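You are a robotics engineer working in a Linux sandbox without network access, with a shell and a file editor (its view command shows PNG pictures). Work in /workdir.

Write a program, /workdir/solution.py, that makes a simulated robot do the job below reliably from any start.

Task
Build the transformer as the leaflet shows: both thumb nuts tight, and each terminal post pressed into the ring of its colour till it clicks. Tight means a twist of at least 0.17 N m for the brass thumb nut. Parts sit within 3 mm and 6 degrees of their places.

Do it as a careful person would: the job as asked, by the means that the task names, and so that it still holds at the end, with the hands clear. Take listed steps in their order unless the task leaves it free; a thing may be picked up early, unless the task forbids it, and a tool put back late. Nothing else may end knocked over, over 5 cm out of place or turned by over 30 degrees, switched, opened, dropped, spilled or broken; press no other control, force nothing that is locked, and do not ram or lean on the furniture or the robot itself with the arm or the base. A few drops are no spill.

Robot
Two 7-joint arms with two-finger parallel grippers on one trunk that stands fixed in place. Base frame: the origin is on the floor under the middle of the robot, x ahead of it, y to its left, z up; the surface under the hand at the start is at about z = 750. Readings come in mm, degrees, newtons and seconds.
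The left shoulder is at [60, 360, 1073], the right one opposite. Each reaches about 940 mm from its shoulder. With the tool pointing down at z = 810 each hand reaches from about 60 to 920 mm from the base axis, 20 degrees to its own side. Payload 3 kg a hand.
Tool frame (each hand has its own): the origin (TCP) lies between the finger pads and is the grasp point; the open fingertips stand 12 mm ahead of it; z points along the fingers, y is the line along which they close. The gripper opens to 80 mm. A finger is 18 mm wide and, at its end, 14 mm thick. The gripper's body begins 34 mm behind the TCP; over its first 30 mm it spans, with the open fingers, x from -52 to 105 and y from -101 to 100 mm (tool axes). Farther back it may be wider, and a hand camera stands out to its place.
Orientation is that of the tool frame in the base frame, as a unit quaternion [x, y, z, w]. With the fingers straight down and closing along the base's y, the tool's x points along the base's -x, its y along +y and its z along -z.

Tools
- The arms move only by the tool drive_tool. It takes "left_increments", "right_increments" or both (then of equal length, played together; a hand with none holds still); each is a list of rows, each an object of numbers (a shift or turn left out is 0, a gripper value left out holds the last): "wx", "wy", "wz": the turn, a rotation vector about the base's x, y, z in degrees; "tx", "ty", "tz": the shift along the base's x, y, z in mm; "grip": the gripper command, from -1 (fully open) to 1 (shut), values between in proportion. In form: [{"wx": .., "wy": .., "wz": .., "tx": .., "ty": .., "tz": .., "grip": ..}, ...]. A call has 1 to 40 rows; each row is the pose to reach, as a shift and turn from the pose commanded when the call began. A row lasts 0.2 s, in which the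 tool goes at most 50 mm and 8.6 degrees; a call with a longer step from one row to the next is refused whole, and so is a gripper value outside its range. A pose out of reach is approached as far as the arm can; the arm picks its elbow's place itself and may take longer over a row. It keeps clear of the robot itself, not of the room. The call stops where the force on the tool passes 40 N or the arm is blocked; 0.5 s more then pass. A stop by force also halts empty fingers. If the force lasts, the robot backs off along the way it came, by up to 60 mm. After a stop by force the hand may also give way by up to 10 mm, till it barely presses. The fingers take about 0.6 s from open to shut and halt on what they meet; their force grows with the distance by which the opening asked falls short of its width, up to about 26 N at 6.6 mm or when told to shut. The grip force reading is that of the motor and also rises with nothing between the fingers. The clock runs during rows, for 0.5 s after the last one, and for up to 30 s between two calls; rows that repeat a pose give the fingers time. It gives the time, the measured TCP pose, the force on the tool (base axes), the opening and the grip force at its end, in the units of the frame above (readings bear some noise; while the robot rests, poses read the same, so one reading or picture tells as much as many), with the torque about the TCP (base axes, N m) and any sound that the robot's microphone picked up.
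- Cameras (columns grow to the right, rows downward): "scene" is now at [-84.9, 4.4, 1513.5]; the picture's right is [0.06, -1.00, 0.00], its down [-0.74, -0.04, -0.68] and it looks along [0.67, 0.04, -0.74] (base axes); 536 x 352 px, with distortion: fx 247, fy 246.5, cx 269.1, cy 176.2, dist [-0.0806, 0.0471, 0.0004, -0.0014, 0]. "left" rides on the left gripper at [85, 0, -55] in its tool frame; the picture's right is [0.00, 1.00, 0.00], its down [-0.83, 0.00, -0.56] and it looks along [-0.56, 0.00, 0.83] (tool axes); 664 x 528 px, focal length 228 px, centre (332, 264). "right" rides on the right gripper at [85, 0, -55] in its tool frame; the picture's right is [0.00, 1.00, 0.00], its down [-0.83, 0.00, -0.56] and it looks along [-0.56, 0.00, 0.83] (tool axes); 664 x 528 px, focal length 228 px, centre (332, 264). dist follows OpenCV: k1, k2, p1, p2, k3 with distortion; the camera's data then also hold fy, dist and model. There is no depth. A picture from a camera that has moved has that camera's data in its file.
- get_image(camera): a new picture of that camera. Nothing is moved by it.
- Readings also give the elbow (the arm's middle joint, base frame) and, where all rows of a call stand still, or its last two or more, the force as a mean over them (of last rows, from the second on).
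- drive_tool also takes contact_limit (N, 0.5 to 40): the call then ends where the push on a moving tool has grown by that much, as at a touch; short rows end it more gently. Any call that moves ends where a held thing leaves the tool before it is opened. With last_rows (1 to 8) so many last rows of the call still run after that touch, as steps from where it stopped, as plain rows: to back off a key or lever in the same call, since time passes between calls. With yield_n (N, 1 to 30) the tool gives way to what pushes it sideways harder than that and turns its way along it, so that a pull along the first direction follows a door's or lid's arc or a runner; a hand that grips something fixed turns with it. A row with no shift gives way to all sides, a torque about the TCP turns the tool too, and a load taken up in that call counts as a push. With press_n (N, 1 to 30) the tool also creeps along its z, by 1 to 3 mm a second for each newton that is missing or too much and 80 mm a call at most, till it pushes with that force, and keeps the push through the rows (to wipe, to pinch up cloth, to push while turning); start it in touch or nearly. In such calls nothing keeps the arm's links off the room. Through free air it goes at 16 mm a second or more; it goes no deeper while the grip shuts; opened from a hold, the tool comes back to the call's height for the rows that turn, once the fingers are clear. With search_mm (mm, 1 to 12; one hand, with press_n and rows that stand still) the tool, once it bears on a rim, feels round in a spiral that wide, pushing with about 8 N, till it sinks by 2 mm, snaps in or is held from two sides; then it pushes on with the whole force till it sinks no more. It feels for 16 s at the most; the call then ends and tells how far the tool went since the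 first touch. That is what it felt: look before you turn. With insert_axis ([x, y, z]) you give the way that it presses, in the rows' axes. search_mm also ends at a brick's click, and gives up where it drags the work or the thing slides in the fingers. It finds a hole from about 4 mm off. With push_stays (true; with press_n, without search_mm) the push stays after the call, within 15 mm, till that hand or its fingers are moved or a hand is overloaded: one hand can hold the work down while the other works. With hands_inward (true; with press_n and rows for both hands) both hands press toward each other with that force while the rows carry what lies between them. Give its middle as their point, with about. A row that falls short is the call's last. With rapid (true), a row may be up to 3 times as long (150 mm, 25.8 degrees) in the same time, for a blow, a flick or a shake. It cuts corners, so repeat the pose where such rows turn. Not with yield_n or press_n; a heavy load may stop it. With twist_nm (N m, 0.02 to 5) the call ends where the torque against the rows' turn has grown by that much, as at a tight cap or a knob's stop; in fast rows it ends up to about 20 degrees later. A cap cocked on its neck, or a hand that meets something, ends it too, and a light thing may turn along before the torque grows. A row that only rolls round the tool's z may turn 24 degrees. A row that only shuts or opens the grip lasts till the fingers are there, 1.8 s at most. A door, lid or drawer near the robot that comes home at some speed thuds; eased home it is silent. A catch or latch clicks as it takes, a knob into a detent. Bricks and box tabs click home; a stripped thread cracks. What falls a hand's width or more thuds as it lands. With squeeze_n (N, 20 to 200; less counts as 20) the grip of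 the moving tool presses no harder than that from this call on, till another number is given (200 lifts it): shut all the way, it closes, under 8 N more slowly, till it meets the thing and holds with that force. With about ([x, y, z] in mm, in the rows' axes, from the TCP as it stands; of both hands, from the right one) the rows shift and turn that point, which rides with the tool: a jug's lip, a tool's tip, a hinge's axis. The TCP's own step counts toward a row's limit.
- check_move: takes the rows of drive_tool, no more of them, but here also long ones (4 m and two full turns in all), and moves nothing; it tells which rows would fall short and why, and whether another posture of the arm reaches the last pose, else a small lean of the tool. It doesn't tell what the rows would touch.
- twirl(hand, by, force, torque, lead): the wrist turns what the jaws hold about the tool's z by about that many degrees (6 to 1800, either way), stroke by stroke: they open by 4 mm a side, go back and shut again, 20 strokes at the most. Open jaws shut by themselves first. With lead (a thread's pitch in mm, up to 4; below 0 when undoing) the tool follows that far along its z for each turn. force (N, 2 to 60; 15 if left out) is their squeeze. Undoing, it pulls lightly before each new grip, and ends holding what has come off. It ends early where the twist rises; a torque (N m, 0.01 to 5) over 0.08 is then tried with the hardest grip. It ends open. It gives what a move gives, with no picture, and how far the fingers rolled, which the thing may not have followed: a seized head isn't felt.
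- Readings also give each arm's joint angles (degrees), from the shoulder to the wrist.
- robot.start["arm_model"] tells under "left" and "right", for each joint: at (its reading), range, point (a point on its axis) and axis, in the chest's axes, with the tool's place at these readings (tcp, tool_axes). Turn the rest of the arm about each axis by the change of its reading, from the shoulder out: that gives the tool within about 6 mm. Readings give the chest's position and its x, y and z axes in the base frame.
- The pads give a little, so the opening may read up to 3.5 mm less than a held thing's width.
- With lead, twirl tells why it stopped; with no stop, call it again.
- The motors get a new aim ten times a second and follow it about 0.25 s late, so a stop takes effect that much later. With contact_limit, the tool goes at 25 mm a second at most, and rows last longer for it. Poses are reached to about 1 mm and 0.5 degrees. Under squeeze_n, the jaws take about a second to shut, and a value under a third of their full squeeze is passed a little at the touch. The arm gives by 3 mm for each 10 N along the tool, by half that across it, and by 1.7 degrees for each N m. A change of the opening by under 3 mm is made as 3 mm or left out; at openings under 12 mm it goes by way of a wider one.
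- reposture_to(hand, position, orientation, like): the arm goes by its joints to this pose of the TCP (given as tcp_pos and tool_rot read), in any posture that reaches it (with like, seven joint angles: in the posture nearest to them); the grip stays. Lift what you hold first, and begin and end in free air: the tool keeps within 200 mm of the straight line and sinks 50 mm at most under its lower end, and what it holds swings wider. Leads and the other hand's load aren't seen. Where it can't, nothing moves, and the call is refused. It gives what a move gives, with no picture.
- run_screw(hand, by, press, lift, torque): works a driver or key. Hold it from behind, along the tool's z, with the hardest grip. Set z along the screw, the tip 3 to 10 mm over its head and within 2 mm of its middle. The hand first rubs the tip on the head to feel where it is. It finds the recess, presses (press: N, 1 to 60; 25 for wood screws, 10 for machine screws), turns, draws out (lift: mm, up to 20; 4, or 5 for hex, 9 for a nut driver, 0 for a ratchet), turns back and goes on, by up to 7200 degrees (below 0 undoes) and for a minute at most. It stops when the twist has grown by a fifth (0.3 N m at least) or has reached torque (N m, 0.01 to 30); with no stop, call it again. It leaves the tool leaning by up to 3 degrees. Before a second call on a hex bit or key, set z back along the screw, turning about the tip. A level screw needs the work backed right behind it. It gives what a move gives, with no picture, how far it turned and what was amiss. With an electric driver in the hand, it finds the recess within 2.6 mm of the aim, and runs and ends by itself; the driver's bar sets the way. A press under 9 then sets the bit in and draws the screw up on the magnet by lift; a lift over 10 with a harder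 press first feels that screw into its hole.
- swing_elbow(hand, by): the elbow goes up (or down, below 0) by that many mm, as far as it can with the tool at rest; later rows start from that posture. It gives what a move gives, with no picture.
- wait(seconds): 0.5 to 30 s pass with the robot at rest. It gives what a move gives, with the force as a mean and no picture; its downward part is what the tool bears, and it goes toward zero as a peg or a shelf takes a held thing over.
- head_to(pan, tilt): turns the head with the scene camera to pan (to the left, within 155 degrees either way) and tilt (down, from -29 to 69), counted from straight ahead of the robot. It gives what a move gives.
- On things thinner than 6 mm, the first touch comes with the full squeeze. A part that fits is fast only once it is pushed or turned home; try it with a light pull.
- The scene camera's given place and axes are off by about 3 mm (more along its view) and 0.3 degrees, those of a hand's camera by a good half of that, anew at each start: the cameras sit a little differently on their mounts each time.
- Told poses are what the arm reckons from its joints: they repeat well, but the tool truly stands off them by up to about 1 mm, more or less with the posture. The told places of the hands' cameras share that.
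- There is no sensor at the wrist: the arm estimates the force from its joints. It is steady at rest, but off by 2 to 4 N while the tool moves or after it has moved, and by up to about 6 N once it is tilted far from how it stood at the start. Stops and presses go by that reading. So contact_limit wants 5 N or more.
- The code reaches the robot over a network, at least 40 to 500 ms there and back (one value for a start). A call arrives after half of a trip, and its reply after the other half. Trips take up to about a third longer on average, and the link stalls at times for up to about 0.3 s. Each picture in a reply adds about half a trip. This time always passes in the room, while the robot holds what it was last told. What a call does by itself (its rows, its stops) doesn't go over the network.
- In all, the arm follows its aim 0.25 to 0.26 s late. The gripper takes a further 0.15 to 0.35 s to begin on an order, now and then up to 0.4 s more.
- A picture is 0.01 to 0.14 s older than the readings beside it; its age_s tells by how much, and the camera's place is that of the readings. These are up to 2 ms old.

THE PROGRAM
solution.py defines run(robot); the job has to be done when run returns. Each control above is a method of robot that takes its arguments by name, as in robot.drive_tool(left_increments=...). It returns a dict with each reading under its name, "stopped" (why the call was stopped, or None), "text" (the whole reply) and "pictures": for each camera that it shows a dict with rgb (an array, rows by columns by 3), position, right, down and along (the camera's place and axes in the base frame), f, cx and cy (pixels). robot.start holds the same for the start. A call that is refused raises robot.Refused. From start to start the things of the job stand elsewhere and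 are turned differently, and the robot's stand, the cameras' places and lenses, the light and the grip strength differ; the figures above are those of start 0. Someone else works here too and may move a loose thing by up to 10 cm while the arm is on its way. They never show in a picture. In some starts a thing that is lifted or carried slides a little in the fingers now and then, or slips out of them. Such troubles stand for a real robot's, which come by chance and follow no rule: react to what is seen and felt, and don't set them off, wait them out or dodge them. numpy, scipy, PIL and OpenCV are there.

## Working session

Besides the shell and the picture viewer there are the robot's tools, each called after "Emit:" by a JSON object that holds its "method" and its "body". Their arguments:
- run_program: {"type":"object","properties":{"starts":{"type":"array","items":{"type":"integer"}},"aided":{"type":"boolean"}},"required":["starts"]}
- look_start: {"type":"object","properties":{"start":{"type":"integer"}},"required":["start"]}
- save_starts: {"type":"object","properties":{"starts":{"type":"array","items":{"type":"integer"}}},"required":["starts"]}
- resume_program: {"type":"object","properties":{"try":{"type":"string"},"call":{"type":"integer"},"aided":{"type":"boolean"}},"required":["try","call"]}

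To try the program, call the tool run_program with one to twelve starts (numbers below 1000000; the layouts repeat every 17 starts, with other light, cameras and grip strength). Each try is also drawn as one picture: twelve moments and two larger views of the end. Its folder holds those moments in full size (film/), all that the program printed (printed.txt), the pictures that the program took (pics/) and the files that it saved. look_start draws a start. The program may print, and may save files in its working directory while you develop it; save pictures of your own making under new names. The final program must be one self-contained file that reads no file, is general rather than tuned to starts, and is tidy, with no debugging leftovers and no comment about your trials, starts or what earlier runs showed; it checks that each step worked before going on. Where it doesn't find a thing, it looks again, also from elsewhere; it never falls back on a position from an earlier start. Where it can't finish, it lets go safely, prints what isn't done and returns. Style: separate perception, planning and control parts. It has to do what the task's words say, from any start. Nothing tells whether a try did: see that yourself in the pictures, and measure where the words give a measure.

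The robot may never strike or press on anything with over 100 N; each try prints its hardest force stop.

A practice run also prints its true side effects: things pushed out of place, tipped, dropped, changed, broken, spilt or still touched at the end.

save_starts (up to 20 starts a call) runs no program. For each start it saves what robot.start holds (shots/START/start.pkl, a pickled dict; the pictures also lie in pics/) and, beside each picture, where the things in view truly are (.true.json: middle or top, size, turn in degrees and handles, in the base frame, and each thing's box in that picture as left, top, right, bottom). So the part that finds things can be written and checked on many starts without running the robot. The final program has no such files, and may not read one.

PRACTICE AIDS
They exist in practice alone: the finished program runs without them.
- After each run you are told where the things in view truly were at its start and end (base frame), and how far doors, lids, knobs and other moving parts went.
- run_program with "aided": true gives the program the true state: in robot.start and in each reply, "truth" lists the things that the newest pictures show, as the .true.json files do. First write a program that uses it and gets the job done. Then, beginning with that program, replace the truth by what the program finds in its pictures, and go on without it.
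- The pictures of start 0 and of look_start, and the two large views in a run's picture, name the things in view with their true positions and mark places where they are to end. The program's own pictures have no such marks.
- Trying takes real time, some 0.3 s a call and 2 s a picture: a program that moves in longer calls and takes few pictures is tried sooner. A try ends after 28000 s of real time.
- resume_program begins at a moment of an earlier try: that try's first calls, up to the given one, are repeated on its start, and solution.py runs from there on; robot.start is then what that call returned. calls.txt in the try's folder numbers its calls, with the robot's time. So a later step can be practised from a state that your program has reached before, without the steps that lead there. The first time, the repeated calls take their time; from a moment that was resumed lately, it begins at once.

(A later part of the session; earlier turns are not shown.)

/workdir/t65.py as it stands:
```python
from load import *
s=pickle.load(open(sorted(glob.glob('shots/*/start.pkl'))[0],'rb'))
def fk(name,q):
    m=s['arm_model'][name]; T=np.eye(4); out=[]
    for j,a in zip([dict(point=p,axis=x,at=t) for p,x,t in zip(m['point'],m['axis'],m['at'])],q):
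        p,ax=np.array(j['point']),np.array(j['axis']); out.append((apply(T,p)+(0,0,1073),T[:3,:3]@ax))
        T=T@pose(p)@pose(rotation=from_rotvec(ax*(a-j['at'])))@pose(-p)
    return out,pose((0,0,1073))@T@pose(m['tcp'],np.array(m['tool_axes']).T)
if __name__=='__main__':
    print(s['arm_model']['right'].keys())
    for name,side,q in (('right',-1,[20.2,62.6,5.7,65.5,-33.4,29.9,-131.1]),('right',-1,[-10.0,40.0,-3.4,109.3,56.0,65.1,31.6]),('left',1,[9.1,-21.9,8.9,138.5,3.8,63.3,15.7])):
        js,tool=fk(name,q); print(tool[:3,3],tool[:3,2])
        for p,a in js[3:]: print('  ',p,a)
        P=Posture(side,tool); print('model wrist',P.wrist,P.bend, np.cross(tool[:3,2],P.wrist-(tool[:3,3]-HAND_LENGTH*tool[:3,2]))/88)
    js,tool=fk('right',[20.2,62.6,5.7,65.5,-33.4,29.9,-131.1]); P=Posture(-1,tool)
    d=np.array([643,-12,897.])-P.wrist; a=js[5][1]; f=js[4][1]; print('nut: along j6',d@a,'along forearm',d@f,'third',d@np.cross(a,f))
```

```bash
cd /workdir && cat src/h_plan*
```

```text
# ----------------------------------------------------------------------------
# Planning: the leaflet's steps, and how to get each part to its seat
# ----------------------------------------------------------------------------

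PAD_HEIGHTS = {COPPER_COIL: 21.0, TAPED_COIL: 15.0, YOKE: 10.5, SLEEVE: 11.5, NUT: 11.5}
POST_LEAN, POST_DEPTH = 50.0, 5.0
BALANCED, TOUCH_GAP, SLIDE_LENGTHS = 20.0, 4.0, range(0, 241, 15)


class Grip:
    """A way to take a thing as it lies. The hand's yaw is counted from the thing's own, and
    along is how far off its middle it is taken. A skew or roll of the hand is one that the
    thing follows as the jaws shut. Gap is the room on either side of it in the open jaws. Tool
    and laying are the tool's poses over the thing's base, to take it and to set it down."""

    def __init__(self, kind, rest, yaw, lean=0.0, skew=0.0, roll=0.0, along=0.0, gap=7.0):
        corners = apply(rest.pose, kind.shape.corners)
        jaws = direction(yaw + 90)
        across = corners @ jaws
        self.yaw, self.lean, self.skew, self.roll, self.along, self.gap = yaw, lean, skew, roll, along, gap
        self.width = float(np.ptp(across))
        square, rotation = hand_down(yaw, lean), hand_down(yaw + skew, lean, roll)
        between_pads = np.clip(corners, (-25, -25, 0), (25, 25, rest.top))
        self.opening = min(2 * gap + np.ptp(between_pads @ rotation[:, 1]), FULL_OPENING)
        lowest = 1.5 + abs(rotation[2]) @ (9, (self.opening / 2 + 14), FINGERTIP - PAD_MIDDLE)
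        height = max(lowest, PAD_HEIGHTS.get(kind, 0) * rest.upright)
        pads = jaws * (across.max() + across.min()) / 2 + along * direction(yaw % 180) + height * UP
        self.tool = pose(pads - PAD_MIDDLE * rotation[:, 2], rotation)
        self.laying = pose(pads - PAD_MIDDLE * square[:, 2], square)
        self.hold = inverse(self.laying) @ rest.pose
        self.bite = rest.top - height + abs(rotation[2]) @ (9, -self.width / 2, FINGERTIP - PAD_MIDDLE)
        self.cost = (abs(lean) * (0.5 if lean > 0 else 0.25) + 0.6 * abs(skew) + 2 * abs(roll) + 0.7 * (7 - gap) ** 2
                     + (0.5 if kind.large else 4) * min(abs(along), BALANCED))

    def on(self, thing):
        return thing.base @ self.tool

    def slides(self, base, bearing):
        """The ways to slide a long thing at a bearing from its length, as lists of (tool, base)."""
        for swing in (0, -15, 15, -35, 35):
            spots = [base @ flat(*(self.along, 0, 0) + np.sign(self.along) * length * direction(bearing), swing * min(length / 75, 1))
                     for length in SLIDE_LENGTHS]
            yield 0.2 * abs(swing), [(spot @ flat(-self.along, 0, 0, 0) @ self.tool,
                                      spot @ flat(0, 0, 0, self.skew) @ flat(-self.along, 0, 0, 0)) for spot in spots]


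class Touch:
    """A way to slide a long thing where there is no room for the jaws: the shut fingertips bear
    on its top and draw it along, and its far end trails behind them."""

    def __init__(self, rest, yaw, lean, along):
        rotation = hand_down(yaw, lean)
        self.along, self.opening, self.cost = along, 0.0, 45 + 0.25 * abs(lean) - 0.3 * abs(along)
        tip = (9 * np.sign(lean) * (abs(lean) > 10), 0, FINGERTIP)
        self.tool = pose((along, 0, rest.top + TOUCH_GAP) - rotation @ tip, rotation)

    def on(self, thing):
        base = thing.base
        top = near(surfaces([thing]), apply(base, (self.along, 0, 0)), 18)[:, 2].max()
        return raised(base @ self.tool, top - base[2, 3] - thing.rest.top)

    def slides(self, base, bearing):
        way, trail = np.sign(self.along) * direction(bearing), []
        if abs(bearing) < 90 and way @ self.tool[:3, 2] < 0.06:
            for length in SLIDE_LENGTHS:
                lag = 2 * np.degrees(np.arctan(np.tan(np.radians(bearing / 2)) * np.exp(-length / (abs(self.along) + 80))))
                trail.append((base @ shifted(self.tool, length * way),
                              base @ flat(*(self.along, 0, 0) + length * way, bearing - lag) @ flat(-self.along, 0, 0, 0)))
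            yield 0, trail


@functools.lru_cache(None)
def fitting_grips(kind, rest):
    """The grips from which a thing can go straight to its seat."""
    if kind in POSTS.values():
        return [] if rest.level else [Grip(kind, rest, 180, -POST_LEAN)]
    if not rest.upright:
        return []
    yaws = range(0, 360, {1: 15, 90: 90}.get(rest.period, 180))
    return [Grip(kind, rest, yaw, along=along, gap=gap) for yaw in yaws for gap in (7, 4, 2)
            for along in ((0, -10, 10) if kind in (YOKE, BOARD) else (0,))]


@functools.lru_cache(None)
def moving_grips(kind, rest):
    """All grips by which a thing can be lifted or dragged."""
    if kind in (YOKE, BOARD):
        yaws, skews, alongs = (0, 180), (0, -10, 10), (0, -BALANCED, BALANCED, -60, 60, -78, 78)
    else:
        yaws, skews = (range(0, 360, 15), (0,)) if rest.period == 1 else (range(0, 360, 90), (0, -15, 15, -28, 28))
        alongs = (0, -4, 4)
    ways = itertools.product(yaws, (0, -15, 15, -22, -30, 28, -42, -50), skews, (0, -6, 6, -12, 12), alongs, (7, 3))
    grips = [grip for grip in (Grip(kind, rest, *way) for way in ways) if grip.bite > 4]
    if kind in POSTS.values() and not rest.level:
        for grip in grips:
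            grip.cost += 40 * (grip.yaw % 180 != 0)
    return grips


@functools.lru_cache(None)
def touches(rest):
    return [Touch(rest, *way) for way in itertools.product(range(0, 360, 20), (0, -10, -20, 15, -32, -45), (-79, 79, -60, 60, -35, 35))]


def misturned(kind, frame):
    """By how many degrees a thing would have to be tipped before a fitting grip can take it."""
    tilt = angle_between(frame[:3, 2], UP)
    return abs(tilt - 90) if kind in POSTS.values() else tilt if kind is NUT else min(tilt, 180 - tilt)


@functools.lru_cache(None)
def tipping_grips(kind, rest):
    """The grips that take a thing with the hand leant one way, to set it down with the hand
    leant the other way, so that it comes to lie on its next side."""
    grips = []
    for yaw, leans in itertools.product(range(0, 360, 15 if rest.period == 1 else 90), ((-50, 28), (28, -50))):
        grip = Grip(kind, rest, yaw, leans[0])
        tool = pose(rotation=hand_down(yaw, leans[1]))
        corners = apply(tool @ grip.hold, kind.shape.corners)
        if grip.bite > 4 and misturned(kind, tool @ grip.hold) < misturned(kind, rest.pose) - 60:
            lowest = min(corners[:, 2].min(), apply(tool, hand_solids(round(grip.opening))[3])[..., 2].min() - 2.5)
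            grip.laying = shifted(tool, -np.r_[corners.mean(axis=0)[:2], lowest])
            grips.append(grip)
    return grips


class Seat:
    """Where a part belongs, in the axes of the core (for a post: of the board), and the
    height at which it meets the limb, rod or hole that guides it there."""

    def __init__(self, kind, x, height, entry):
        self.kind, self.x, self.height, self.entry = kind, x, height, entry
        self.on_limb, self.on_board = entry == LIMB_TOP, kind in POSTS.values()
        self.part = self.side = None
        self.firm = self.snug = self.tight = False

    def __str__(self):
        if self.on_board or not self.x:
            return f"the {self.kind.name}"
        return f"the {'left' if self.x < 0 else 'right'} {self.kind.name} at {self.height:.0f} mm"

    @property
    def filled(self):
        return self.part is not None and self.part.seat is not None

    @property
    def lookout(self):
        """How far above its entry and aside the part is held, so that the camera sees past it."""
        return (65, 0) if self.on_board else (35, 55) if self.on_limb else (40, 105) if self.kind.large else (25, 0)

    def lowest(self, hold):
        """How far down the hand takes the part before it lets go."""
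        if self.on_board:
            return self.entry - POST_DEPTH
        return max(self.height, LIMB_TOP + 3.5 - PALM - hold[2, 3]) if self.on_limb else self.height

    def tool(self, support, hold, yaw, height):
        return support @ flat(self.x, 0, height, yaw) @ inverse(hold)

    def yaws(self, hold):
        """The turns of the part at which the hand may put it on."""
        if self.on_limb:
            return [yaw for yaw in range(0, 360, 90) if self.tool(np.eye(4), hold, yaw, 0)[0, 0] * self.x > 0.9 * LIMB_X]
        return {YOKE: (0, 180), BOARD: (0,)}.get(self.kind, range(0, 360, 15))

    def pressing(self, support, yaw, above):
        """The pose at which the fingertips are this far above the part when it is home."""
        return support @ pose((self.x, 0, self.height + self.kind.height + FINGERTIP + above), hand_down(yaw))


def leaflet_seats():
    """Steps 2 to 9 of the leaflet, in their order."""
    seats, height = [], 28.0
    for kind, xs, entry in ([(kind, (-LIMB_X, LIMB_X), LIMB_TOP) for kind in (SPACER, COPPER_COIL, SPACER, TAPED_COIL)]
                            + [(YOKE, (0,), ROD_TOP), (SLEEVE, (-ROD_X, ROD_X), ROD_TOP),
                               (BOARD, (0,), ROD_TOP), (NUT, (-ROD_X, ROD_X), ROD_TOP)]):
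        seats += [Seat(kind, x, height, entry) for x in xs]
        height = LIMB_TOP if kind is TAPED_COIL else height + kind.height
    return seats


class Plan:
    """One arm takes a thing by a grip, and then does one of three things: puts it on its
    seat, sets it down at `spot`, or drags it through the poses `trail`."""

    def __init__(self, cost, side, thing, grip, spot=None, trail=None):
        self.cost, self.side, self.thing, self.grip = cost, side, thing, grip
        self.spot, self.trail = spot, trail

    @property
    def stops(self):
        return self.trail or [(self.grip.on(self.thing), self.thing.base)]

    def swept(self):
        """Points of the hand and of the thing, wherever the plan has them on the bench."""
        hand = hand_solids(round(self.grip.opening))[3].reshape(-1, 3)
        return [points for tool, base in self.stops for points in (apply(tool, hand), surfaces([self.thing.at(base)]))]

    def room(self, points):
        """How much room these points leave to the hand and to the thing."""
        return min(min(clearances(tool, self.grip.opening, Posture(self.side, tool).balls, points)[0],
                       gap_to(self.thing.kind.shape, base @ self.thing.rest.pose, points) - 5) for tool, base in self.stops)


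def cheapest(plans):
    return min((plan for plan in plans if plan and plan.cost < np.inf), key=lambda plan: plan.cost, default=None)


class Planner:
    """Plans for one thing and one seat, with all else standing where it is."""

    def __init__(self, world, thing, seat, ignored=()):
        self.world, self.thing, self.seat = world, thing, seat
        self.points = world.obstacles([thing, *ignored])
        self.seatings = {}

    def picks(self, thing, grips, limit=np.inf):
        """The plans to pick a thing up that work, best first."""
        plans, points = [], np.vstack([near(self.points, thing.middle, 400), surfaces([thing])])
        for grip in sorted(grips, key=lambda grip: grip.cost):
            if len(plans) >= limit and grip.cost > sorted(plan.cost for plan in plans)[limit - 1]:
                break
            tool = grip.on(thing)
            for side in (1, -1):
                cost = pose_cost(side, tool, grip.opening, points)
                if cost < np.inf and Posture(side, raised(tool, 80)).stretch < 716:
                    plans.append(Plan(cost + grip.cost + self.world.wariness(side, tool), side, thing, grip))
        return sorted(plans, key=lambda plan: plan.cost)

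    def seating(self, side, hold, width):
        """The cost of the best way for this arm to seat the part so held, and its turn."""
        seat, support = self.seat, self.world.support(self.seat)
        points = near(self.points, support[:3, 3], 400)

        def cost(yaw):
            tool = seat.tool(support, hold, yaw, seat.lowest(hold))
            if Posture(side, raised(tool, 90)).stretch > 716:
                return np.inf
            ease = abs(Posture(side, tool).roll + 20) / 6 if seat.kind in (SLEEVE, NUT) else 0
            return pose_cost(side, tool, width + 7, points[:0] if seat.on_limb else points) + ease + self.world.wariness(side, tool)

        return min(((cost(yaw), yaw) for yaw in seat.yaws(hold)), default=(np.inf, None))

    def pressing(self):
        """The arm and the yaw of its hand that suit best to press the part home."""
        seat, support = self.seat, self.world.support(self.seat)

        def cost(way):
            tool = seat.pressing(support, way[1], seat.entry - seat.height + 35)
            return min(Posture(way[0], tool).strain, 200) + self.world.wariness(way[0], tool) + 10 * (way[0] != seat.side)

        return min(itertools.product((1, -1), [180 * (seat.x < 0)] if seat.on_limb else [0, 180]), key=cost)

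    def direct(self, thing):
        plans = self.picks(thing, fitting_grips(thing.kind, thing.rest))
        for plan in plans:
            key = plan.side, plan.grip.yaw * (thing.rest.period > 1), plan.grip.along
            if key not in self.seatings:
                self.seatings[key] = self.seating(plan.side, plan.grip.hold, plan.grip.width)
            plan.cost += self.seatings[key][0]
        return cheapest(plans)

    def spots(self, side, grip, avoid=()):
        """(cost, base) of free spots where this arm can set the thing down, roomiest first."""
        thing, bench = self.thing, self.world.bench
        grid = level_grid(np.arange(390.0, 640, 25), np.arange(-425.0, 426, 25), TABLE).reshape(-1, 3)
        standing = np.vstack([self.points[::3]] + list(avoid))
        room = np.minimum(KDTree(standing[:, :2]).query(grid[:, :2])[0], bench.room_at(grid))
        room -= thing.kind.shape.radius * (0.6 if thing.kind in (YOKE, BOARD) else 1)
        costs = (0.5 * np.maximum(75 - room, 0) + 0.02 * norm(grid - thing.middle, axis=1)
                 + 0.04 * norm(grid - self.world.core.middle, axis=1))
        taken = []
        for index in np.argsort(costs):
            if room[index] < 15 or any(norm(grid[index] - other) < 55 for other in taken):
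                continue
            taken.append(grid[index])
            points = near(standing, grid[index], 400), near(self.points, grid[index], 400)
            for yaw in range(0, 360, 15):
                base = flat(*grid[index], yaw)
                if gap_to(thing.kind.shape, base @ thing.rest.pose, points[0]) > 12:
                    cost = pose_cost(side, base @ grip.laying, grip.opening, points[1])
                    if cost < np.inf:
                        yield costs[index] + cost, base
            yield None

    def free_spot(self, side, grip):
        """The nearest good spot to put the thing out of the hand; else where it was taken from."""
        spots = filter(None, itertools.islice(self.spots(side, grip), 120))
        return min(spots, key=lambda spot: spot[0], default=(0, self.thing.base))[1]

    def onward(self, thing):
        """The best next pick of a thing: the one for its seat, or one that tips it over."""
        if misturned(thing.kind, thing.rest.pose) < 45:
            return self.direct(thing)
        return cheapest(self.picks(thing, tipping_grips(thing.kind, thing.rest), 1))

    def transfer(self, grips, rate, avoid=()):
        """Set the thing down at a free spot. rate(thing) gives the cost of what is then left to do."""
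        thing = self.thing
        for pick in self.picks(thing, grips, 3)[:3]:
            best, tried = None, 0
            for spot in self.spots(pick.side, pick.grip, avoid):
                if spot is None:
                    tried += 1
                    if tried >= 25 or tried >= 3 and best:
                        break
                elif not best or pick.cost + spot[0] + 40 < best.cost:
                    cost = pick.cost + spot[0] + 40 + rate(thing.at(spot[1]))
                    best = cheapest([best, Plan(cost, pick.side, thing, pick.grip, spot=spot[1])])
            if best:
                return best
        return None

    def lifting_grips(self, off_middle=BALANCED):
        return [grip for grip in moving_grips(self.thing.kind, self.thing.rest) if abs(grip.along) <= off_middle]

    def trails(self, thing, bearings):
        """The plans that slide a long thing by one of its ends, in a line at one of these
        bearings from its length, as far as each can go."""
        points, lying = near(self.points, thing.middle, 600), inverse(thing.base) @ thing.frame
        least_gap = min(5.0, gap_to(thing.kind.shape, thing.frame, points) - 0.5)

        def works(pick, tool, base):
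            return (gap_to(thing.kind.shape, base @ lying, points) >= least_gap
                    and pose_cost(pick.side, tool, pick.grip.opening, points) < np.inf)

        choices = [moving_grips(thing.kind, thing.rest)] + [touches(thing.rest)] * int(thing.base[2, 3] < TABLE + 6)
        for grips, end in itertools.product(choices, (1, -1)):
            picks = self.picks(thing, [grip for grip in grips if grip.along * end > BALANCED], 4)
            for pick, bearing in itertools.product({pick.side: pick for pick in picks[::-1]}.values(), bearings):
                for cost, trail in pick.grip.slides(thing.base, bearing):
                    trail = list(itertools.takewhile(lambda stop: works(pick, *stop), trail))
                    yield Plan(pick.cost + cost + 0.1 * abs(wrap(bearing, 180)) + 60, pick.side, thing, pick.grip, trail=trail)

    def drag(self, thing):
        """Slide a long thing till its middle can be got at."""
        balanced = [grip for grip in moving_grips(thing.kind, thing.rest)
                    if abs(grip.along) <= BALANCED and grip.gap > 5 and grip.cost < 24 and not grip.skew]
        best = None
        for plan in sorted(self.trails(thing, range(-60, 61, 15)), key=lambda plan: plan.cost):
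            for count in range(len(plan.trail), 2, -3):
                if best and plan.cost + count > best.cost:
                    continue
                after = cheapest(self.picks(thing.at(plan.trail[count - 1][1]), balanced, 1))
                if not after:
                    break
                best = cheapest([best, Plan(plan.cost + count + after.cost, plan.side, thing, plan.grip, trail=plan.trail[:count])])
        return best

    def shove(self):
        """Push a long thing by one end, so that it can then be dragged by the other."""
        thing, openings = self.thing, []
        grips = [grip for grip in moving_grips(thing.kind, thing.rest) if grip.gap > 5 and not grip.skew]
        for plan in self.trails(thing, range(120, 241, 20)):
            if len(plan.trail) > 1:
                other_end = [grip for grip in grips if grip.along * np.sign(plan.grip.along) < -70]
                after = cheapest(self.picks(thing.at(plan.trail[-1][1]), other_end, 1))
                if after:
                    openings.append((plan.cost + after.cost, plan))
        plans = (plan for _, plan in sorted(openings, key=lambda opening: opening[0])[:5])
        return next((plan for plan in plans if self.drag(thing.at(plan.trail[-1][1]))), None)

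    def best(self):
        def onward_cost(moved):
            return getattr(self.onward(moved), "cost", np.inf)

        thing, plan = self.thing, None
        if misturned(thing.kind, thing.rest.pose) >= 45:
            plan = self.transfer(tipping_grips(thing.kind, thing.rest), lambda moved: 0)
        elif not thing.perched:
            plan = self.direct(thing)
        if not plan or plan.spot is None and plan.cost > 45:
            plan = cheapest([plan, self.transfer(self.lifting_grips(), onward_cost)])
        if not plan and thing.kind in (YOKE, BOARD):
            plan = self.drag(thing) or self.shove()
        if not plan and thing.kind is BOARD:
            plan = self.transfer(self.lifting_grips(60), onward_cost)
        return plan


def make_room(world, thing, seat, movable):
    """The plan that sets aside one of the movable things that keep this thing from its seat."""
    wish = Planner(world, thing, seat, movable).best()
    if not wish:
        return None
    rooms = {other: wish.room(surfaces([other])) for other in movable}
    planners = (Planner(world, other, seat) for other in sorted(movable, key=rooms.get) if rooms[other] < 18)
    return next(filter(None, (planner.transfer(planner.lifting_grips(), lambda moved: 0, wish.swept()) for planner in planners)), None)


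def shift_core(world, thing, seat):
    """The plan that slides the core, by the part on top of it, out of the way to a thing."""
    built = world.built()
    handle = max((part for part in built if part.kind.large), key=lambda part: part.frame[2, 3])
    wish = handle is not world.core and Planner(world, thing, seat, built).best()
    if not wish:
        return None
    tower, others, core = surfaces(built), world.obstacles(built), world.core.frame
    least_gap = min(5.0, gap_to(CORE.shape, core, others) - 0.5)

    def works(pick, shift):
        return (abs(core[1, 3] + shift[1]) < 170 and core[0, 3] + shift[0] > 500
                and gap_to(CORE.shape, shifted(core, shift), others) >= least_gap
                and pose_cost(pick.side, shifted(pick.grip.on(handle), shift), pick.grip.opening, others) < np.inf)

    plans = []
    picks = Planner(world, handle, seat).picks(handle, fitting_grips(handle.kind, handle.rest), 3)[:3]
    for pick, bearing in itertools.product(picks, range(0, 360, 30)):
        trail = []
        for shift in itertools.takewhile(functools.partial(works, pick), np.outer(SLIDE_LENGTHS, direction(bearing))):
            trail.append((shifted(pick.grip.on(handle), shift), shifted(handle.base, shift)))
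            if len(trail) > 2 and wish.room(tower + shift) > 12:
                plans.append(Plan(pick.cost + norm(shift * (1.5, 1, 0)) / 4, pick.side, handle, pick.grip, trail=trail))
                break
    return cheapest(plans)


def next_move(world, things, seat):
    """The plan that brings one of these things nearer to the seat. Where none can be got at, it is
    the plan that sets another part aside, a small one if that will do, or else shifts the core."""
    plan = cheapest(Planner(world, thing, seat).direct(thing) for thing in things if not thing.perched)
    if not plan or plan.cost > 45:
        plan = cheapest(Planner(world, thing, seat).best() for thing in things)
    for spared, thing in itertools.product(((RACK, YOKE, BOARD), (RACK,)), things):
        plan = plan or make_room(world, thing, seat, [other for other in world.loose() if other is not thing and other.kind not in spared])
    return plan or cheapest(shift_core(world, thing, seat) for thing in things)
```

```bash
cd /workdir && cat t71.py; cat t66.py; cat build.sh; cat dev.py
```

```text
from t65 import *
print(s['arm_model']['right']['range'], s['arm_model']['left']['range'])
def j5(side,tool):
    P=Posture(side,tool); along=(P.wrist-P.shoulder)/P.stretch
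    n=np.cross(UP,along); a=P.balls[1]-P.balls[0]
    return angle_between(n,a)*np.sign(a[2]),P
import os
for run in sorted(r for r in os.listdir('runs') if r[:3]>='025' and os.path.exists(f'runs/{r}/log.txt')):
    L=open(f'runs/{run}/log.txt').read().split('\n'); take=None
    for i,l in enumerate(L):
        m=re.match(r'TAKE (\w+) ([a-z ]+) \[([^\]]*)\] ([-\d.]+) yaw([-\d.]+) l([-\d.]+) s([-\d.]+) r([-\d.]+)',l)
        if m:
            j=next((k for k in range(i+1,len(L)) if re.match('ADVANCE|CLEAR|OVER|DOWN|DRAG',L[k])),i); seg='\n'.join(L[i:j])
            side=1 if m.group(1)=='left' else -1; p=np.array(m.group(3).split(),float)+(0,0,16); y,gy,le,sk,ro=map(float,m.groups()[3:])
            a,P=j5(side,pose(p,hand_down(y+gy+sk,le,ro))); a2,P2=j5(side,pose(p+(0,0,55),hand_down(y+gy+sk,le,ro)))
            bad='no clear way' in seg
            if bad or max(abs(a),abs(a2))>72: print(run[9:],'BAD' if bad else 'ok ',l[5:62],f'| j5 {a:.0f} {a2:.0f} bend {P.bend:.0f} roll {P.roll:.0f} str {P.stretch:.0f} cost {P.strain:.0f}',set(re.findall(r'joint (\d)',seg)) or '')
from t64 import *
def two(run):
    ns=surveys(run)[0]; views=[view(run,n)[0] for n in ns]; ref=state(run,first(run))[0]
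    w=World(); w.survey(views)
    bad=[(t.kind.name,round(t.quality,2)) for t in w.known() if min(norm(t.middle-o.middle) for o in ref.known() if o.kind is t.kind)>4]
    print(int(run.split('start')[1])%17,run,'missing',[t.kind.name for t in w.missing()],'differs',bad,simulate(w,full=True),flush=True)
if __name__=='__main__':
    L=layouts()
    with mp.Pool(2) as p: p.map(two,sys.argv[1:] or [L[k] for k in sorted(L)],1)
#!/bin/bash
# build.sh [extra files]: concatenate sources into solution.py
cd /workdir; cat src/*.py "$@" > solution.py; python3 -c "
import re
s=open('/workdir/solution.py').read().rstrip()+'\n'; open('/workdir/solution.py','w').write(s); compile(s,'solution.py','exec')"


# ---- development logging (not part of the final program)
import pickle, time, traceback
np.set_printoptions(precision=1, suppress=True, linewidth=200)
_LOG = open('log.txt', 'w', buffering=1)
_N = [0]; _TR = []
def _log(*a): print(*a, file=_LOG)
class _Robot:
    def __init__(s, r): s.r, s.start, s.Refused = r, r.start, r.Refused
    def __getattr__(s, k):
        def call(**kw):
            rep = getattr(s.r, k)(**kw); _N[0] += 1
            if k == 'check_move':
                if 'short' in rep['text']: _log(f'  #{_N[0]} check', rep['text'][:200])
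                return rep
            if k == 'get_image':
                _log(f'  #{_N[0]} image', kw['camera'])
                _TR[:] = rep.get('truth', [])
                return rep
            h = kw.get('hand') or ('left' if 'left_increments' in kw else 'right')
            rows = kw.get(h + '_increments', [])
            o = {a: b for a, b in kw.items() if a not in ('hand', h + '_increments', 'insert_axis')}
            extra = [l[:150] for l in rep['text'].split('\n') if l and not re.match(r'(left|right|chest|head|time|stopped|stops so)', l)]
            if 'time' in rep:
                _log(f'  #{_N[0]} t{rep["time"]:.0f} {h[0]}', k if k != 'drive_tool' else f'{len(rows)}r', o or '', np.array(rep[h + '_tcp_pos']), 'F', np.array(rep[h + '_contact_force']), 'op', rep[h + '_opening'],
                     ('STOP ' + rep['stopped'].split('; the comm')[0][:130]) if rep['stopped'] else '', *extra)
            return rep
        return call
def _wrap(cls, name, before=None, after=None):
    f = getattr(cls, name)
    def g(*a, **k):
        if before: _log(before(*a, **k))
        r = f(*a, **k)
        if after: _log(after(r, *a, **k))
        return r
    setattr(cls, name, g)
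def _true(kind, middle):
    ts = [t for t in _TR if kind.name.split()[-1] in t['name'] and kind.name.split()[0] in t['name']]
    if not ts: return ''
    t = min(ts, key=lambda t: norm(t['centre'] - middle))
    return f" TRUE{np.array(t['centre']) - middle} tilt{t.get('tilt')}"
def _mid(kind, frame): return apply(frame, (kind.shape.corners.min(0) + kind.shape.corners.max(0)) / 2)
def _vs(w):
    off = []
    for t in _TR:
        ds = [norm(_mid(k.kind, k.frame) - t['centre']) for k in w.known() if k.kind.name.split()[-1] in t['name']]
        if re.search('spacer|coil|yoke|sleeve|board|nut|post', t['name']) and min(ds, default=99) > 5: off.append((t['name'], t['centre'], t.get('tilt')))
    return f'OFF{off}' if off else ''
def _tilt(t): return angle_between(t.frame[:3, :3] @ t.rest.pose[2, :3], UP)
def _fr(f): return f'{f[:3,3]} {heading(f[:,0]):.1f}' if f is not None else 'None'
_wrap(World, 'follow', after=lambda r, w, t, v, reach, *a: ' block' if t.kind is BLOCK else f' follow {t.kind.name} {reach:.0f} {r} q{t.quality:.2f} {_fr(t.base)} rest{t.kind.rests.index(t.rest)}' + f' TILTED{_tilt(t):.0f}' * t.tilted + _true(t.kind, _mid(t.kind, t.frame)))
_wrap(World, 'follow_core', after=lambda r, w, *a: f' core {r} q{w.core.quality:.2f} {_fr(w.core.frame)}')
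_wrap(World, 'height_seen', after=lambda r, w, seat, *a: f' seen_on q{seat.part.quality:.2f} {r if r is None else round(r,1)}')
_wrap(Hand, 'tighten', before=lambda h, s, *a: f'TIGHTEN {h.name} {s.x} {a[1]} fully={int(a[2])}')
_wrap(Hand, 'press_home', before=lambda h, s, *a: f'PRESS')
_wrap(Hand, 'resists', after=lambda r, *a: f' resists {r}')
_wrap(World, 'review', after=lambda r, w, *a: f' review missing {[t.kind.name for t in w.missing()]} ' + _vs(w))
_wrap(World, 'find_perched', after=lambda r, w, t, *a: f' perched {t.kind.name} q{t.quality:.2f} {_fr(t.frame)}')
_wrap(Builder, 'clear_up', before=lambda b: f'CLEAR {b.doubt}')
_wrap(World, 'survey', after=lambda r, w, *a: 'SURVEY ' + '; '.join(f'{t.kind.name} q{t.quality:.2f}' for t in w.things if t.frame is None or t.quality < 0.6) + f' missing {[t.kind.name for t in w.missing()]}')
_wrap(World, 'ring_colours', after=lambda r, *a: f' rings {r}')
_wrap(Arm, 'settle', after=lambda r, a, t, *x: f' settled err {a.tool[:3,3]-t[:3,3]} off {r}')
_wrap(Hand, 'height_over', after=lambda r, h, s: f' height {r:.1f} (seat {s.height} entry {s.entry})')
_wrap(Hand, 'reach_for', before=lambda h, t, g: f'TAKE {h.name} {t.kind.name} {_fr(t.base)} ' + (f'TOUCH {g.along}' if isinstance(g, Touch) else f'yaw{g.yaw} l{g.lean} s{g.skew} r{g.roll} a{g.along} g{g.gap} '))
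_wrap(Hand, 'drag', before=lambda h, t, tr: f'DRAG to {_fr(tr[-1][1])}')
_wrap(Hand, 'set_down', before=lambda h, b, *a: f'DOWN {_fr(b)}')
_wrap(Hand, 'bring_over', before=lambda h, s, y: f'OVER x{s.x} yaw{y}')
_hs = hold_seen
def hold_seen(kind, hold, view):
    r = _hs(kind, hold, view)
    _log(f' hold q{r[1]:.2f} {r[0][:3,3]} d{r[0][:3,3]-hold[:3,3]} {to_rotvec(r[0][:3,:3]@hold[:3,:3].T)}' + _true(kind, _mid(kind, view.tool @ r[0]))); return r
_sh = swung_hold
def swung_hold(kind, hold, view, sink, swings):
    r = _sh(kind, hold, view, sink, swings)
    if sink < 1: _log(f' swing {distance(r[0], hold)[1]:.1f} q{r[1]:.2f}')
    return r
_T = Trouble.__init__
def _ti(s, m): _log('TROUBLE', m); Exception.__init__(s, m)
Trouble.__init__ = _ti
_B = []
def _dump(b):
    w = b.world; ix = lambda t: None if t is None else w.things.index(t)
    return dict(things=[(t.frame, t.rest and t.kind.rests.index(t.rest), t.seat, t.quality) for t in w.things], fixtures=[t.frame for t in w.fixtures],
                bench=None, parts=[(ix(s.part), s.side, s.firm, s.snug, s.tight) for s in b.seats + b.post_seats],
                hands={k: (h.mount, h.wood, h.aim, h.opening, ix(h.held), h.hold) for k, h in b.hands.items()})
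_STATES = {}
_look = Arm.look
def _lk(a):
    v = _look(a); _STATES[_N[0]] = dict(_dump(_B[0]), hand=a.side); return v
Arm.look = _lk
_adv = Builder.advance
def _advance(b, seat):
    _log(f'ADVANCE after #{_N[0]} {seat}'); _STATES[-_N[0]] = _dump(b); _adv(b, seat)
Builder.advance = _advance
_init = Builder.__init__
RESUME = None
def _bi(b, robot):
    _init(b, robot); _B.append(b)
    if RESUME:
        import base64, zlib
        n, st, bare = pickle.loads(zlib.decompress(base64.b64decode(RESUME))); w = b.world; _N[0] = n
        for t, (f, r, s, q) in zip(w.things, st['things']): t.frame, t.rest, t.seat, t.quality = f, None if r is None else t.kind.rests[r], s, q
        w.fixtures = [Thing(BLOCK, f, BLOCK.rests[0]) for f in st['fixtures']]
        m = w.bench = BenchMap.__new__(BenchMap); m.grid = area_grid(BENCH_AREA, MAP_STEP, TABLE); m.bare, m.points = bare
        m.room = ndimage.distance_transform_edt(m.bare) * MAP_STEP; w.first_map = m
        if len(st['parts']) > len(b.seats): b.post_seats = [Seat(POSTS[c], x, 8, 18) for c, x in zip(POST_COLOURS, SOCKET_X)]
        b.core_seen = True
        for s, p in zip(b.seats + b.post_seats, st['parts']): s.part = None if p[0] is None else w.things[p[0]]; s.side, s.firm, s.snug, s.tight = p[1:]
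        for k, h in b.hands.items(): h.mount, h.wood, h.aim = st['hands'][k][:3]
Builder.__init__ = _bi
_note = Builder.note
def _nt(b, t):
    if not isinstance(t, Trouble): _log('TROUBLE EXC', ''.join(traceback.format_exception(type(t), t, t.__traceback__))[-900:])
    _note(b, t)
Builder.note = _nt
_run = run
def run(robot):
    try: _run(_Robot(robot))
    except Exception: _log(traceback.format_exc()); print(traceback.format_exc()[-300:])
    finally: pickle.dump((_STATES, _B[0].world.bench and (_B[0].world.bench.bare, _B[0].world.bench.points)), open('states.pkl', 'wb'))
```

```bash
cd /workdir && export OMP_NUM_THREADS=1 && ./build.sh && python3 t71.py 2>&1 | awk 'NR==1 || /BAD/' | cut -c1-200; python3 t71.py 2>&1 | grep -v BAD | grep -oE 'j5 -?[0-9]+ -?[0-9]+ .*' | awk '{a=($2<0?-$2:$2); if(a>150) print}' | sort | cut -c1-80 | head -50
```

```text
[[-164.0, 164.0], [-99.0, 99.0], [-164.0, 164.0], [6.0, 174.0], [-164.0, 164.0], [-33.0, 179.0], [-209.0, 119.0]] [[-164.0, 164.0], [-99.0, 99.0], [-164.0, 164.0], [6.0, 174.0], [-164.0, 164.0], [-33.
8 BAD right blue post [ 406.3 -250.4  750. ] -156.0 yaw180 l-50 | j5 171 170 bend 49 roll 0 str 283 cost 22 {'5'}
8 BAD right blue post [ 406.3 -250.4  750. ] -156.0 yaw180 l-50 | j5 171 170 bend 49 roll 0 str 283 cost 22 {'5'}
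1723 BAD right yellow post [ 426.7 -273.7  750. ] -173.3 yaw180 l- | j5 -171 -170 bend 48 roll -0 str 295 cost 12 {'5'}
1725 BAD right blue post [ 407.4 -249.9  750. ] -156.3 yaw180 l-50 | j5 171 171 bend 49 roll 0 str 284 cost 21 {'5'}
1725 BAD right blue post [ 407.4 -249.9  750. ] -156.3 yaw180 l-50 | j5 171 171 bend 49 roll 0 str 284 cost 21 {'5'}
1730 BAD right black post [ 555.1 -369.5  750. ] 174.5 yaw180 l-50 | j5 -173 -172 bend 35 roll -2 str 407 cost 0 {'5'}
1730 BAD right black post [ 555.1 -369.5  750. ] 174.5 yaw180 l-50 | j5 -173 -172 bend 35 roll -2 str 407 cost 0 {'5'}
1730 BAD right black post [ 555.1 -369.5  750. ] 174.5 yaw180 l-50 | j5 -173 -172 bend 35 roll -2 str 407 cost 0 {'5'}
j5 -165 -164 bend 36 roll -5 str 401 cost 0 
j5 -171 -169 bend 36 roll -3 str 408 cost 0 
j5 -171 -170 bend 35 roll -3 str 408 cost 0 
j5 -172 -171 bend 27 roll -4 str 489 cost 2 
j5 -172 -171 bend 32 roll -3 str 438 cost 0 
j5 -173 -172 bend 29 roll -3 str 463 cost 1 
j5 -174 -172 bend 29 roll -3 str 463 cost 1 
j5 -174 -173 bend 35 roll -2 str 408 cost 0 {'5'}
j5 154 150 bend 28 roll 13 str 486 cost 1 
j5 155 152 bend 29 roll 12 str 480 cost 1 
j5 156 153 bend 37 roll 7 str 405 cost 0 
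```

```bash
cd /workdir && cat src/o_build* src/m_arm*
```

```text
# ----------------------------------------------------------------------------
# The job
# ----------------------------------------------------------------------------

SURVEY_SPOTS = {1: ((500, 380), (760, 380), (740, 110), (500, 110)), -1: ((500, -440), (760, -440), (740, -160), (500, -160))}
SURVEY_SHIFTS, SURVEY_HEIGHT = ((0, 0), (-70, 90), (-40, -70)), 980.0
TRIES_A_STEP = 30


class Builder:
    """Works through the leaflet with one hand at a time."""

    def __init__(self, robot):
        self.world = World()
        self.hands = {1: Hand(robot, "left", self.world), -1: Hand(robot, "right", self.world)}
        self.working = self.hands[1]
        self.seats, self.post_seats = leaflet_seats(), []
        self.shifts = itertools.cycle(SURVEY_SHIFTS)
        self.core_seen, self.doubt = False, None

    def hand(self, side):
        """The hand of one side, once the other is out of its way."""
        self.working = self.hands[-side]
        self.working.park()
        self.working = self.hands[side]
        return self.working

    def look_over(self, point):
        return self.hand(1 if point[1] > -30 else -1).look_over(point)

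    def get_ready(self):
        for hand in self.hands.values():
            self.working = hand
            hand.go_through(pose((450, hand.side * 400, 1050), hand_down(180)), opening=FULL_OPENING)
            hand.calibrate()
            hand.go_through(hand.home)
            hand.home_joints = hand.joints
        for _ in SURVEY_SHIFTS:
            self.survey()
            if not self.world.missing():
                break

    def survey(self):
        """Look over the whole bench, each time from other spots."""
        views, shift = [], next(self.shifts)
        self.working.park()
        for side, spots in SURVEY_SPOTS.items():
            hand = self.hand(side)
            for spot in spots:
                hand.go_through(pose((*np.add(spot, shift), SURVEY_HEIGHT), hand_down(180)), opening=FULL_OPENING)
                views.append(hand.look())
            hand.go_through(hand.home)
        self.world.survey(views)

    def look_round(self, point):
        """Look at a point from up to three sides, till all things are accounted for. Returns the views."""
        views, aside = [], np.r_[next(self.shifts), 0] / 2
        for shift in ((0, 0, 0), (70, 110, 0), (70, -110, 0)):
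            views.append(self.look_over(point + aside + shift))
            self.world.review(views, point)
            if not self.world.missing():
                break
        return views

    def find_again(self, thing):
        """Look for a missing thing: all over the bench, where it was lost, and on other things there."""
        self.survey()
        if thing.frame is None and thing.lost_at is not None:
            views = self.look_round(thing.lost_at)
            if thing.frame is None:
                self.world.find_perched(thing, views)

    def locate_core(self):
        core = self.world.core
        if core.frame is None:
            self.survey()
        self.core_seen = core.frame is not None and self.world.find_core(self.look_over(core.middle + (0, next(self.shifts)[1], 0)))
        if not self.core_seen:
            raise Trouble("the core is not to be seen")

    def advance(self, seat):
        """Make one move toward filling a seat."""
        for thing in self.world.of_kind(seat.kind):
            if thing.frame is None:
                self.find_again(thing)
        parts = [thing for thing in self.world.loose() if thing.kind is seat.kind]
        plan = next_move(self.world, parts, seat)
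        if not plan:
            for part in parts:
                part.lose(part.middle)
            raise Trouble(f"there is no way to get at a {seat.kind.name}")
        self.carry_out(plan, seat)

    def carry_out(self, plan, seat):
        hand, thing = self.hand(plan.side), plan.thing
        if not hand.reach_for(thing, plan.grip):
            return
        if plan.trail:
            hand.drag(thing, plan.trail)
            return
        hand.take(thing)
        if plan.spot is not None:
            hand.set_down(plan.spot)
        elif thing.face_down:
            self.turn_over(hand, thing)
        else:
            cost, yaw = Planner(self.world, thing, seat).seating(hand.side, hand.hold, plan.grip.width)
            if cost == np.inf:
                raise Trouble(f"the {seat.kind.name} cannot be put on as it is held")
            (hand.plug_in if seat.on_board else hand.screw_on if seat.kind is NUT else hand.slip_on)(seat, yaw)

    def turn_over(self, giver, board):
        """Pass the board from hand to hand, lay it down, and see anew which way round it lies."""
        giver.offer()
        taker = self.working = self.hands[-giver.side]
        taker.take_over(giver)
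        self.hand(taker.side).set_down(Planner(self.world, board, None).free_spot(taker.side, taker.grip))
        board.lose(board.middle)
        self.look_round(board.lost_at)

    def secure(self, seat):
        side, yaw = Planner(self.world, seat.part, seat).pressing()
        self.hand(side).press_home(seat, yaw)

    def tighten(self, seat, fully):
        grip = fitting_grips(NUT, NUT.rests[0])[0]
        planner = Planner(self.world, seat.part, seat)
        ways = {side: planner.seating(side, grip.hold, NUT_OPENING) for side in self.hands}
        side = min(ways, key=lambda side: ways[side][0] + 15 * (side != self.working.side))
        if ways[side][0] == np.inf:
            raise Trouble(f"neither hand can get at {seat}")
        self.hand(side).tighten(seat, grip.hold, ways[side][1], fully)

    def read_rings(self):
        view = self.look_over(self.world.board.middle + (0, next(self.shifts)[1] / 2, 0))
        if not self.world.follow_core(view):
            raise Lost(self.world.core)
        colours = self.world.ring_colours(view)
        if not colours:
            raise Trouble("the colours of the board's rings are not to be made out")
        self.post_seats = [Seat(POSTS[colour], x, BOARD_THICKNESS, BOARD_THICKNESS + PIN_LENGTH) for colour, x in zip(colours, SOCKET_X)]

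    def steps_left(self):
        """What is still to do, in its order, as (words, action, arguments)."""
        def filling(seats):
            for seat in seats:
                if not seat.filled:
                    yield f"put on {seat}", self.advance, (seat,)
                elif not seat.firm:
                    yield f"press home {seat}", self.secure, (seat,)

        if self.world.bench is None:
            yield "look over the bench", self.get_ready, ()
        if not self.core_seen:
            yield "find the core", self.locate_core, ()
        yield from filling(self.seats)
        first, second = self.seats[-2:]
        if not second.snug:
            yield f"turn down {second}", self.tighten, (second, False)
        for seat in (first, second):
            if not seat.tight:
                yield f"tighten {seat}", self.tighten, (seat, True)
        if not self.post_seats:
            yield "put the posts into their rings", self.read_rings, ()
        yield from filling(self.post_seats)

    def note(self, trouble):
        """Take in what a trouble means; the clearing up comes before the next step."""
        hand, lost = self.working, getattr(trouble, "thing", None)
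        self.doubt = hand.tool[:3, 3] if lost is None else lost.middle
        if lost is self.world.core:
            self.core_seen = False
        elif lost:
            lost.lose(self.doubt)
        if not hand.dropped:
            self.world.mishaps.append((hand.side, getattr(trouble, "target", hand.aim)))

    def empty_hands(self):
        for hand in (self.working, self.hands[-self.working.side]):
            if hand is self.working or hand.held:
                hand.back_out()
            if hand.held:
                self.hand(hand.side).set_down(Planner(self.world, hand.held, None).free_spot(hand.side, hand.grip))

    def clear_up(self):
        self.empty_hands()
        if self.world.bench is not None:
            self.look_round(self.doubt)
        self.doubt = None

    def build(self):
        """Do step after step, and clear up after each trouble. Returns the last trouble if it has to give up."""
        tries, trouble = collections.Counter(), None
        while step := next(self.steps_left(), None):
            words, action, arguments = step
            if tries[words] >= TRIES_A_STEP:
                return trouble or f"no progress in trying to {words}"
            tries[words] += 1
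            try:
                if self.doubt is None:
                    action(*arguments)
                else:
                    self.clear_up()
            except Exception as caught:
                trouble = caught
                self.note(trouble)
        return None

    def stand_down(self):
        """Put down what is held, and take both hands clear of the work."""
        for _ in range(3):
            try:
                if self.doubt is not None:
                    self.empty_hands()
                return self.working.park()
            except Exception as trouble:
                self.note(trouble)
        return None


def run(robot):
    builder = Builder(robot)
    trouble = builder.build()
    builder.stand_down()
    if trouble:
        print(f"Stopped: {trouble}. Not done:", "; ".join(words for words, *_ in builder.steps_left()))
    else:
        print("The transformer is built: both nuts are tight and all five posts have clicked home.")
# ----------------------------------------------------------------------------
# Control: one arm
# ----------------------------------------------------------------------------

ROW_KEYS = ("tx", "ty", "tz", "wx", "wy", "wz")
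TOUCH = 14.0


class Trouble(Exception):
    """A step did not work; the message says what was seen or felt."""


class Lost(Trouble):
    """A thing is not where it was."""

    def __init__(self, thing):
        super().__init__(f"the {thing.kind.name} is not where it was")
        self.thing = thing


class NoWay(Trouble):
    """An arm cannot get to a pose."""

    def __init__(self, name, target):
        super().__init__(f"the {name} arm has no clear way")
        self.target = target


def between(start, end, share):
    swing = to_rotvec(end[:3, :3] @ start[:3, :3].T)
    return pose(start[:3, 3] + share * (end[:3, 3] - start[:3, 3]), from_rotvec(share * swing) @ start[:3, :3])


def subdivide(start, waypoints, step, swing):
    poses = []
    for end in waypoints:
        length, angle = distance(start, end)
        count = max(1, int(np.ceil(max(length / step, angle / swing) - 1e-6)))
        poses += [between(start, end, (k + 1) / count) for k in range(count)]
        start = end
    return poses


class Arm:
    """Moves one arm to poses of the base frame and keeps its newest readings."""

    def __init__(self, robot, name):
        self.robot, self.name = robot, name
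        self.side = 1 if name == "left" else -1
        self.mount, self.wood, self.clicked = CAMERA_MOUNT, None, False
        self._read(robot.start)
        self.aim = self.tool

    def _read(self, reply):
        def reading(key):
            return reply[f"{self.name}_{key}"]
        self.reply = reply
        self.tool = pose(reading("tcp_pos"), Rotation.from_quat(reading("tool_rot")).as_matrix())
        self.elbow, self.joints = np.array(reading("elbow"), float), np.array(reading("joint angles"), float)
        self.opening = float(reading("opening"))
        self.clicked |= bool(re.search("heard:.*(snap|click)", reply.get("text", "")))

    def _rows(self, poses, opening=None):
        rows, swing = [], np.zeros(3)
        for target in poses:
            short_way = to_rotvec(target[:3, :3] @ self.aim[:3, :3].T)
            swing = min(short_way, short_way * (1 - 360 / max(norm(short_way), 1e-9)), key=lambda way: norm(way - swing))
            rows.append(dict(zip(ROW_KEYS, map(float, np.r_[target[:3, 3] - self.aim[:3, 3], swing]))))
            if opening is not None:
                rows[-1]["grip"] = float(np.clip(1 - 2 * opening / FULL_OPENING, -1, 1))
        return {f"{self.name}_increments": rows}

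    def drive(self, poses, opening=None, **options):
        """One call with these poses as its rows. Returns why it was stopped, or None."""
        self._read(self.robot.drive_tool(**self._rows(poses, opening), **options))
        stopped = self.reply["stopped"]
        if stopped and "row's line" in stopped:
            self.aim = min(subdivide(self.aim, poses, 0.1, 0.5), key=lambda p: sum(distance(p, self.tool)))
        else:
            self.aim = self.tool if stopped or "press_n" in options else poses[-1]
        return stopped

    def move(self, *waypoints, opening=None, step=40.0, swing=8.0, **options):
        """Go through the waypoints in straight lines. Returns why it was stopped, or None."""
        poses = subdivide(self.aim, waypoints, step, swing)
        while poses:
            count = sum(1 for _ in itertools.takewhile(lambda p: distance(p, self.aim)[1] < 170, poses[:40]))
            stopped = self.drive(poses[:count], opening, **options)
            if stopped:
                return stopped
            poses = poses[count:]
        return None

    def go_through(self, *waypoints, **options):
        """As move, where nothing is expected in the way."""
        stopped = self.move(*waypoints, **options)
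        if stopped:
            raise Trouble(f"the {self.name} arm was stopped: {stopped}")
        length, angle = distance(self.tool, self.aim)
        if length > 10 or angle > 4:
            raise Trouble(f"the {self.name} arm fell short by {length:.0f} mm and {angle:.0f} degrees")

    def reaches(self, poses):
        """Whether the arm could go through these poses from where it stands."""
        poses = poses[::-1][::len(poses) // 40 + 1][::-1]
        return "short" not in self.robot.check_move(**self._rows(poses))["text"]

    def feel_to(self, target, step=5.0):
        """Go slowly toward a pose. Returns False if it met something twice on the way."""
        return any(not self.move(target, step=step, contact_limit=TOUCH) for _ in range(2))

    def settle(self, target, tolerance):
        """Come down on a pose and make up for what the sticking joints leave undone.
        Returns the offset of the aim that holds the tool there."""
        offset = error = np.zeros(3)
        for attempt in range(4):
            offset = offset - 0.7 * error
            if attempt:
                self.go_through(shifted(raised(target, 6), offset))
            arrived = self.feel_to(shifted(target, offset))
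            error = self.tool[:3, 3] - target[:3, 3]
            if not arrived or norm(error) > 3:
                raise Trouble(f"the {self.name} hand met something {norm(error):.0f} mm short of its aim")
            if norm(error * (1, 1, 0.35)) < tolerance:
                break
        return offset

    def press(self, force, rows=2, **options):
        """Creep straight down till the tool bears with this force."""
        self.drive([self.aim] * rows, press_n=force, insert_axis=[0, 0, -1], **options)

    def take_bearings(self):
        """In free air the tool stands where it is commanded; a push leaves the aim off from that."""
        if distance(self.aim, self.tool)[0] > 1.5:
            self.aim = pose(self.tool[:3, 3], self.aim[:3, :3])

    def twirl(self, degrees, **options):
        """Returns how far the fingers rolled, and why they stopped early or else None."""
        self._read(self.robot.twirl(hand=self.name, by=float(degrees), **options))
        self.aim = self.tool
        return float(re.search(r"fingers rolled: (-?[\d.]+)", self.reply["text"]).group(1)), self.reply["stopped"]

    def keep_elbow_up(self):
        if Posture(self.side, self.tool).swivel(self.elbow) > 35:
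            self._read(self.robot.swing_elbow(hand=self.name, by=200))
            self.aim = self.tool

    def reposture(self, target, joints):
        """Go by the joints to a pose, in the posture nearest to these joint angles."""
        self._read(self.robot.reposture_to(hand=self.name, position=target[:3, 3].tolist(), like=joints.tolist(),
                                           orientation=Rotation.from_matrix(target[:3, :3]).as_quat().tolist()))
        self.aim = self.tool

    def set_opening(self, opening):
        self.drive([self.aim], opening)

    def look(self):
        picture = self.robot.get_image(camera=self.name)["pictures"][self.name]
        return View(picture, self.opening, self.mount, self.wood)

    def calibrate(self):
        view = self.look()
        self.mount, self.wood = calibrate_camera(view)[0], view.wood
```

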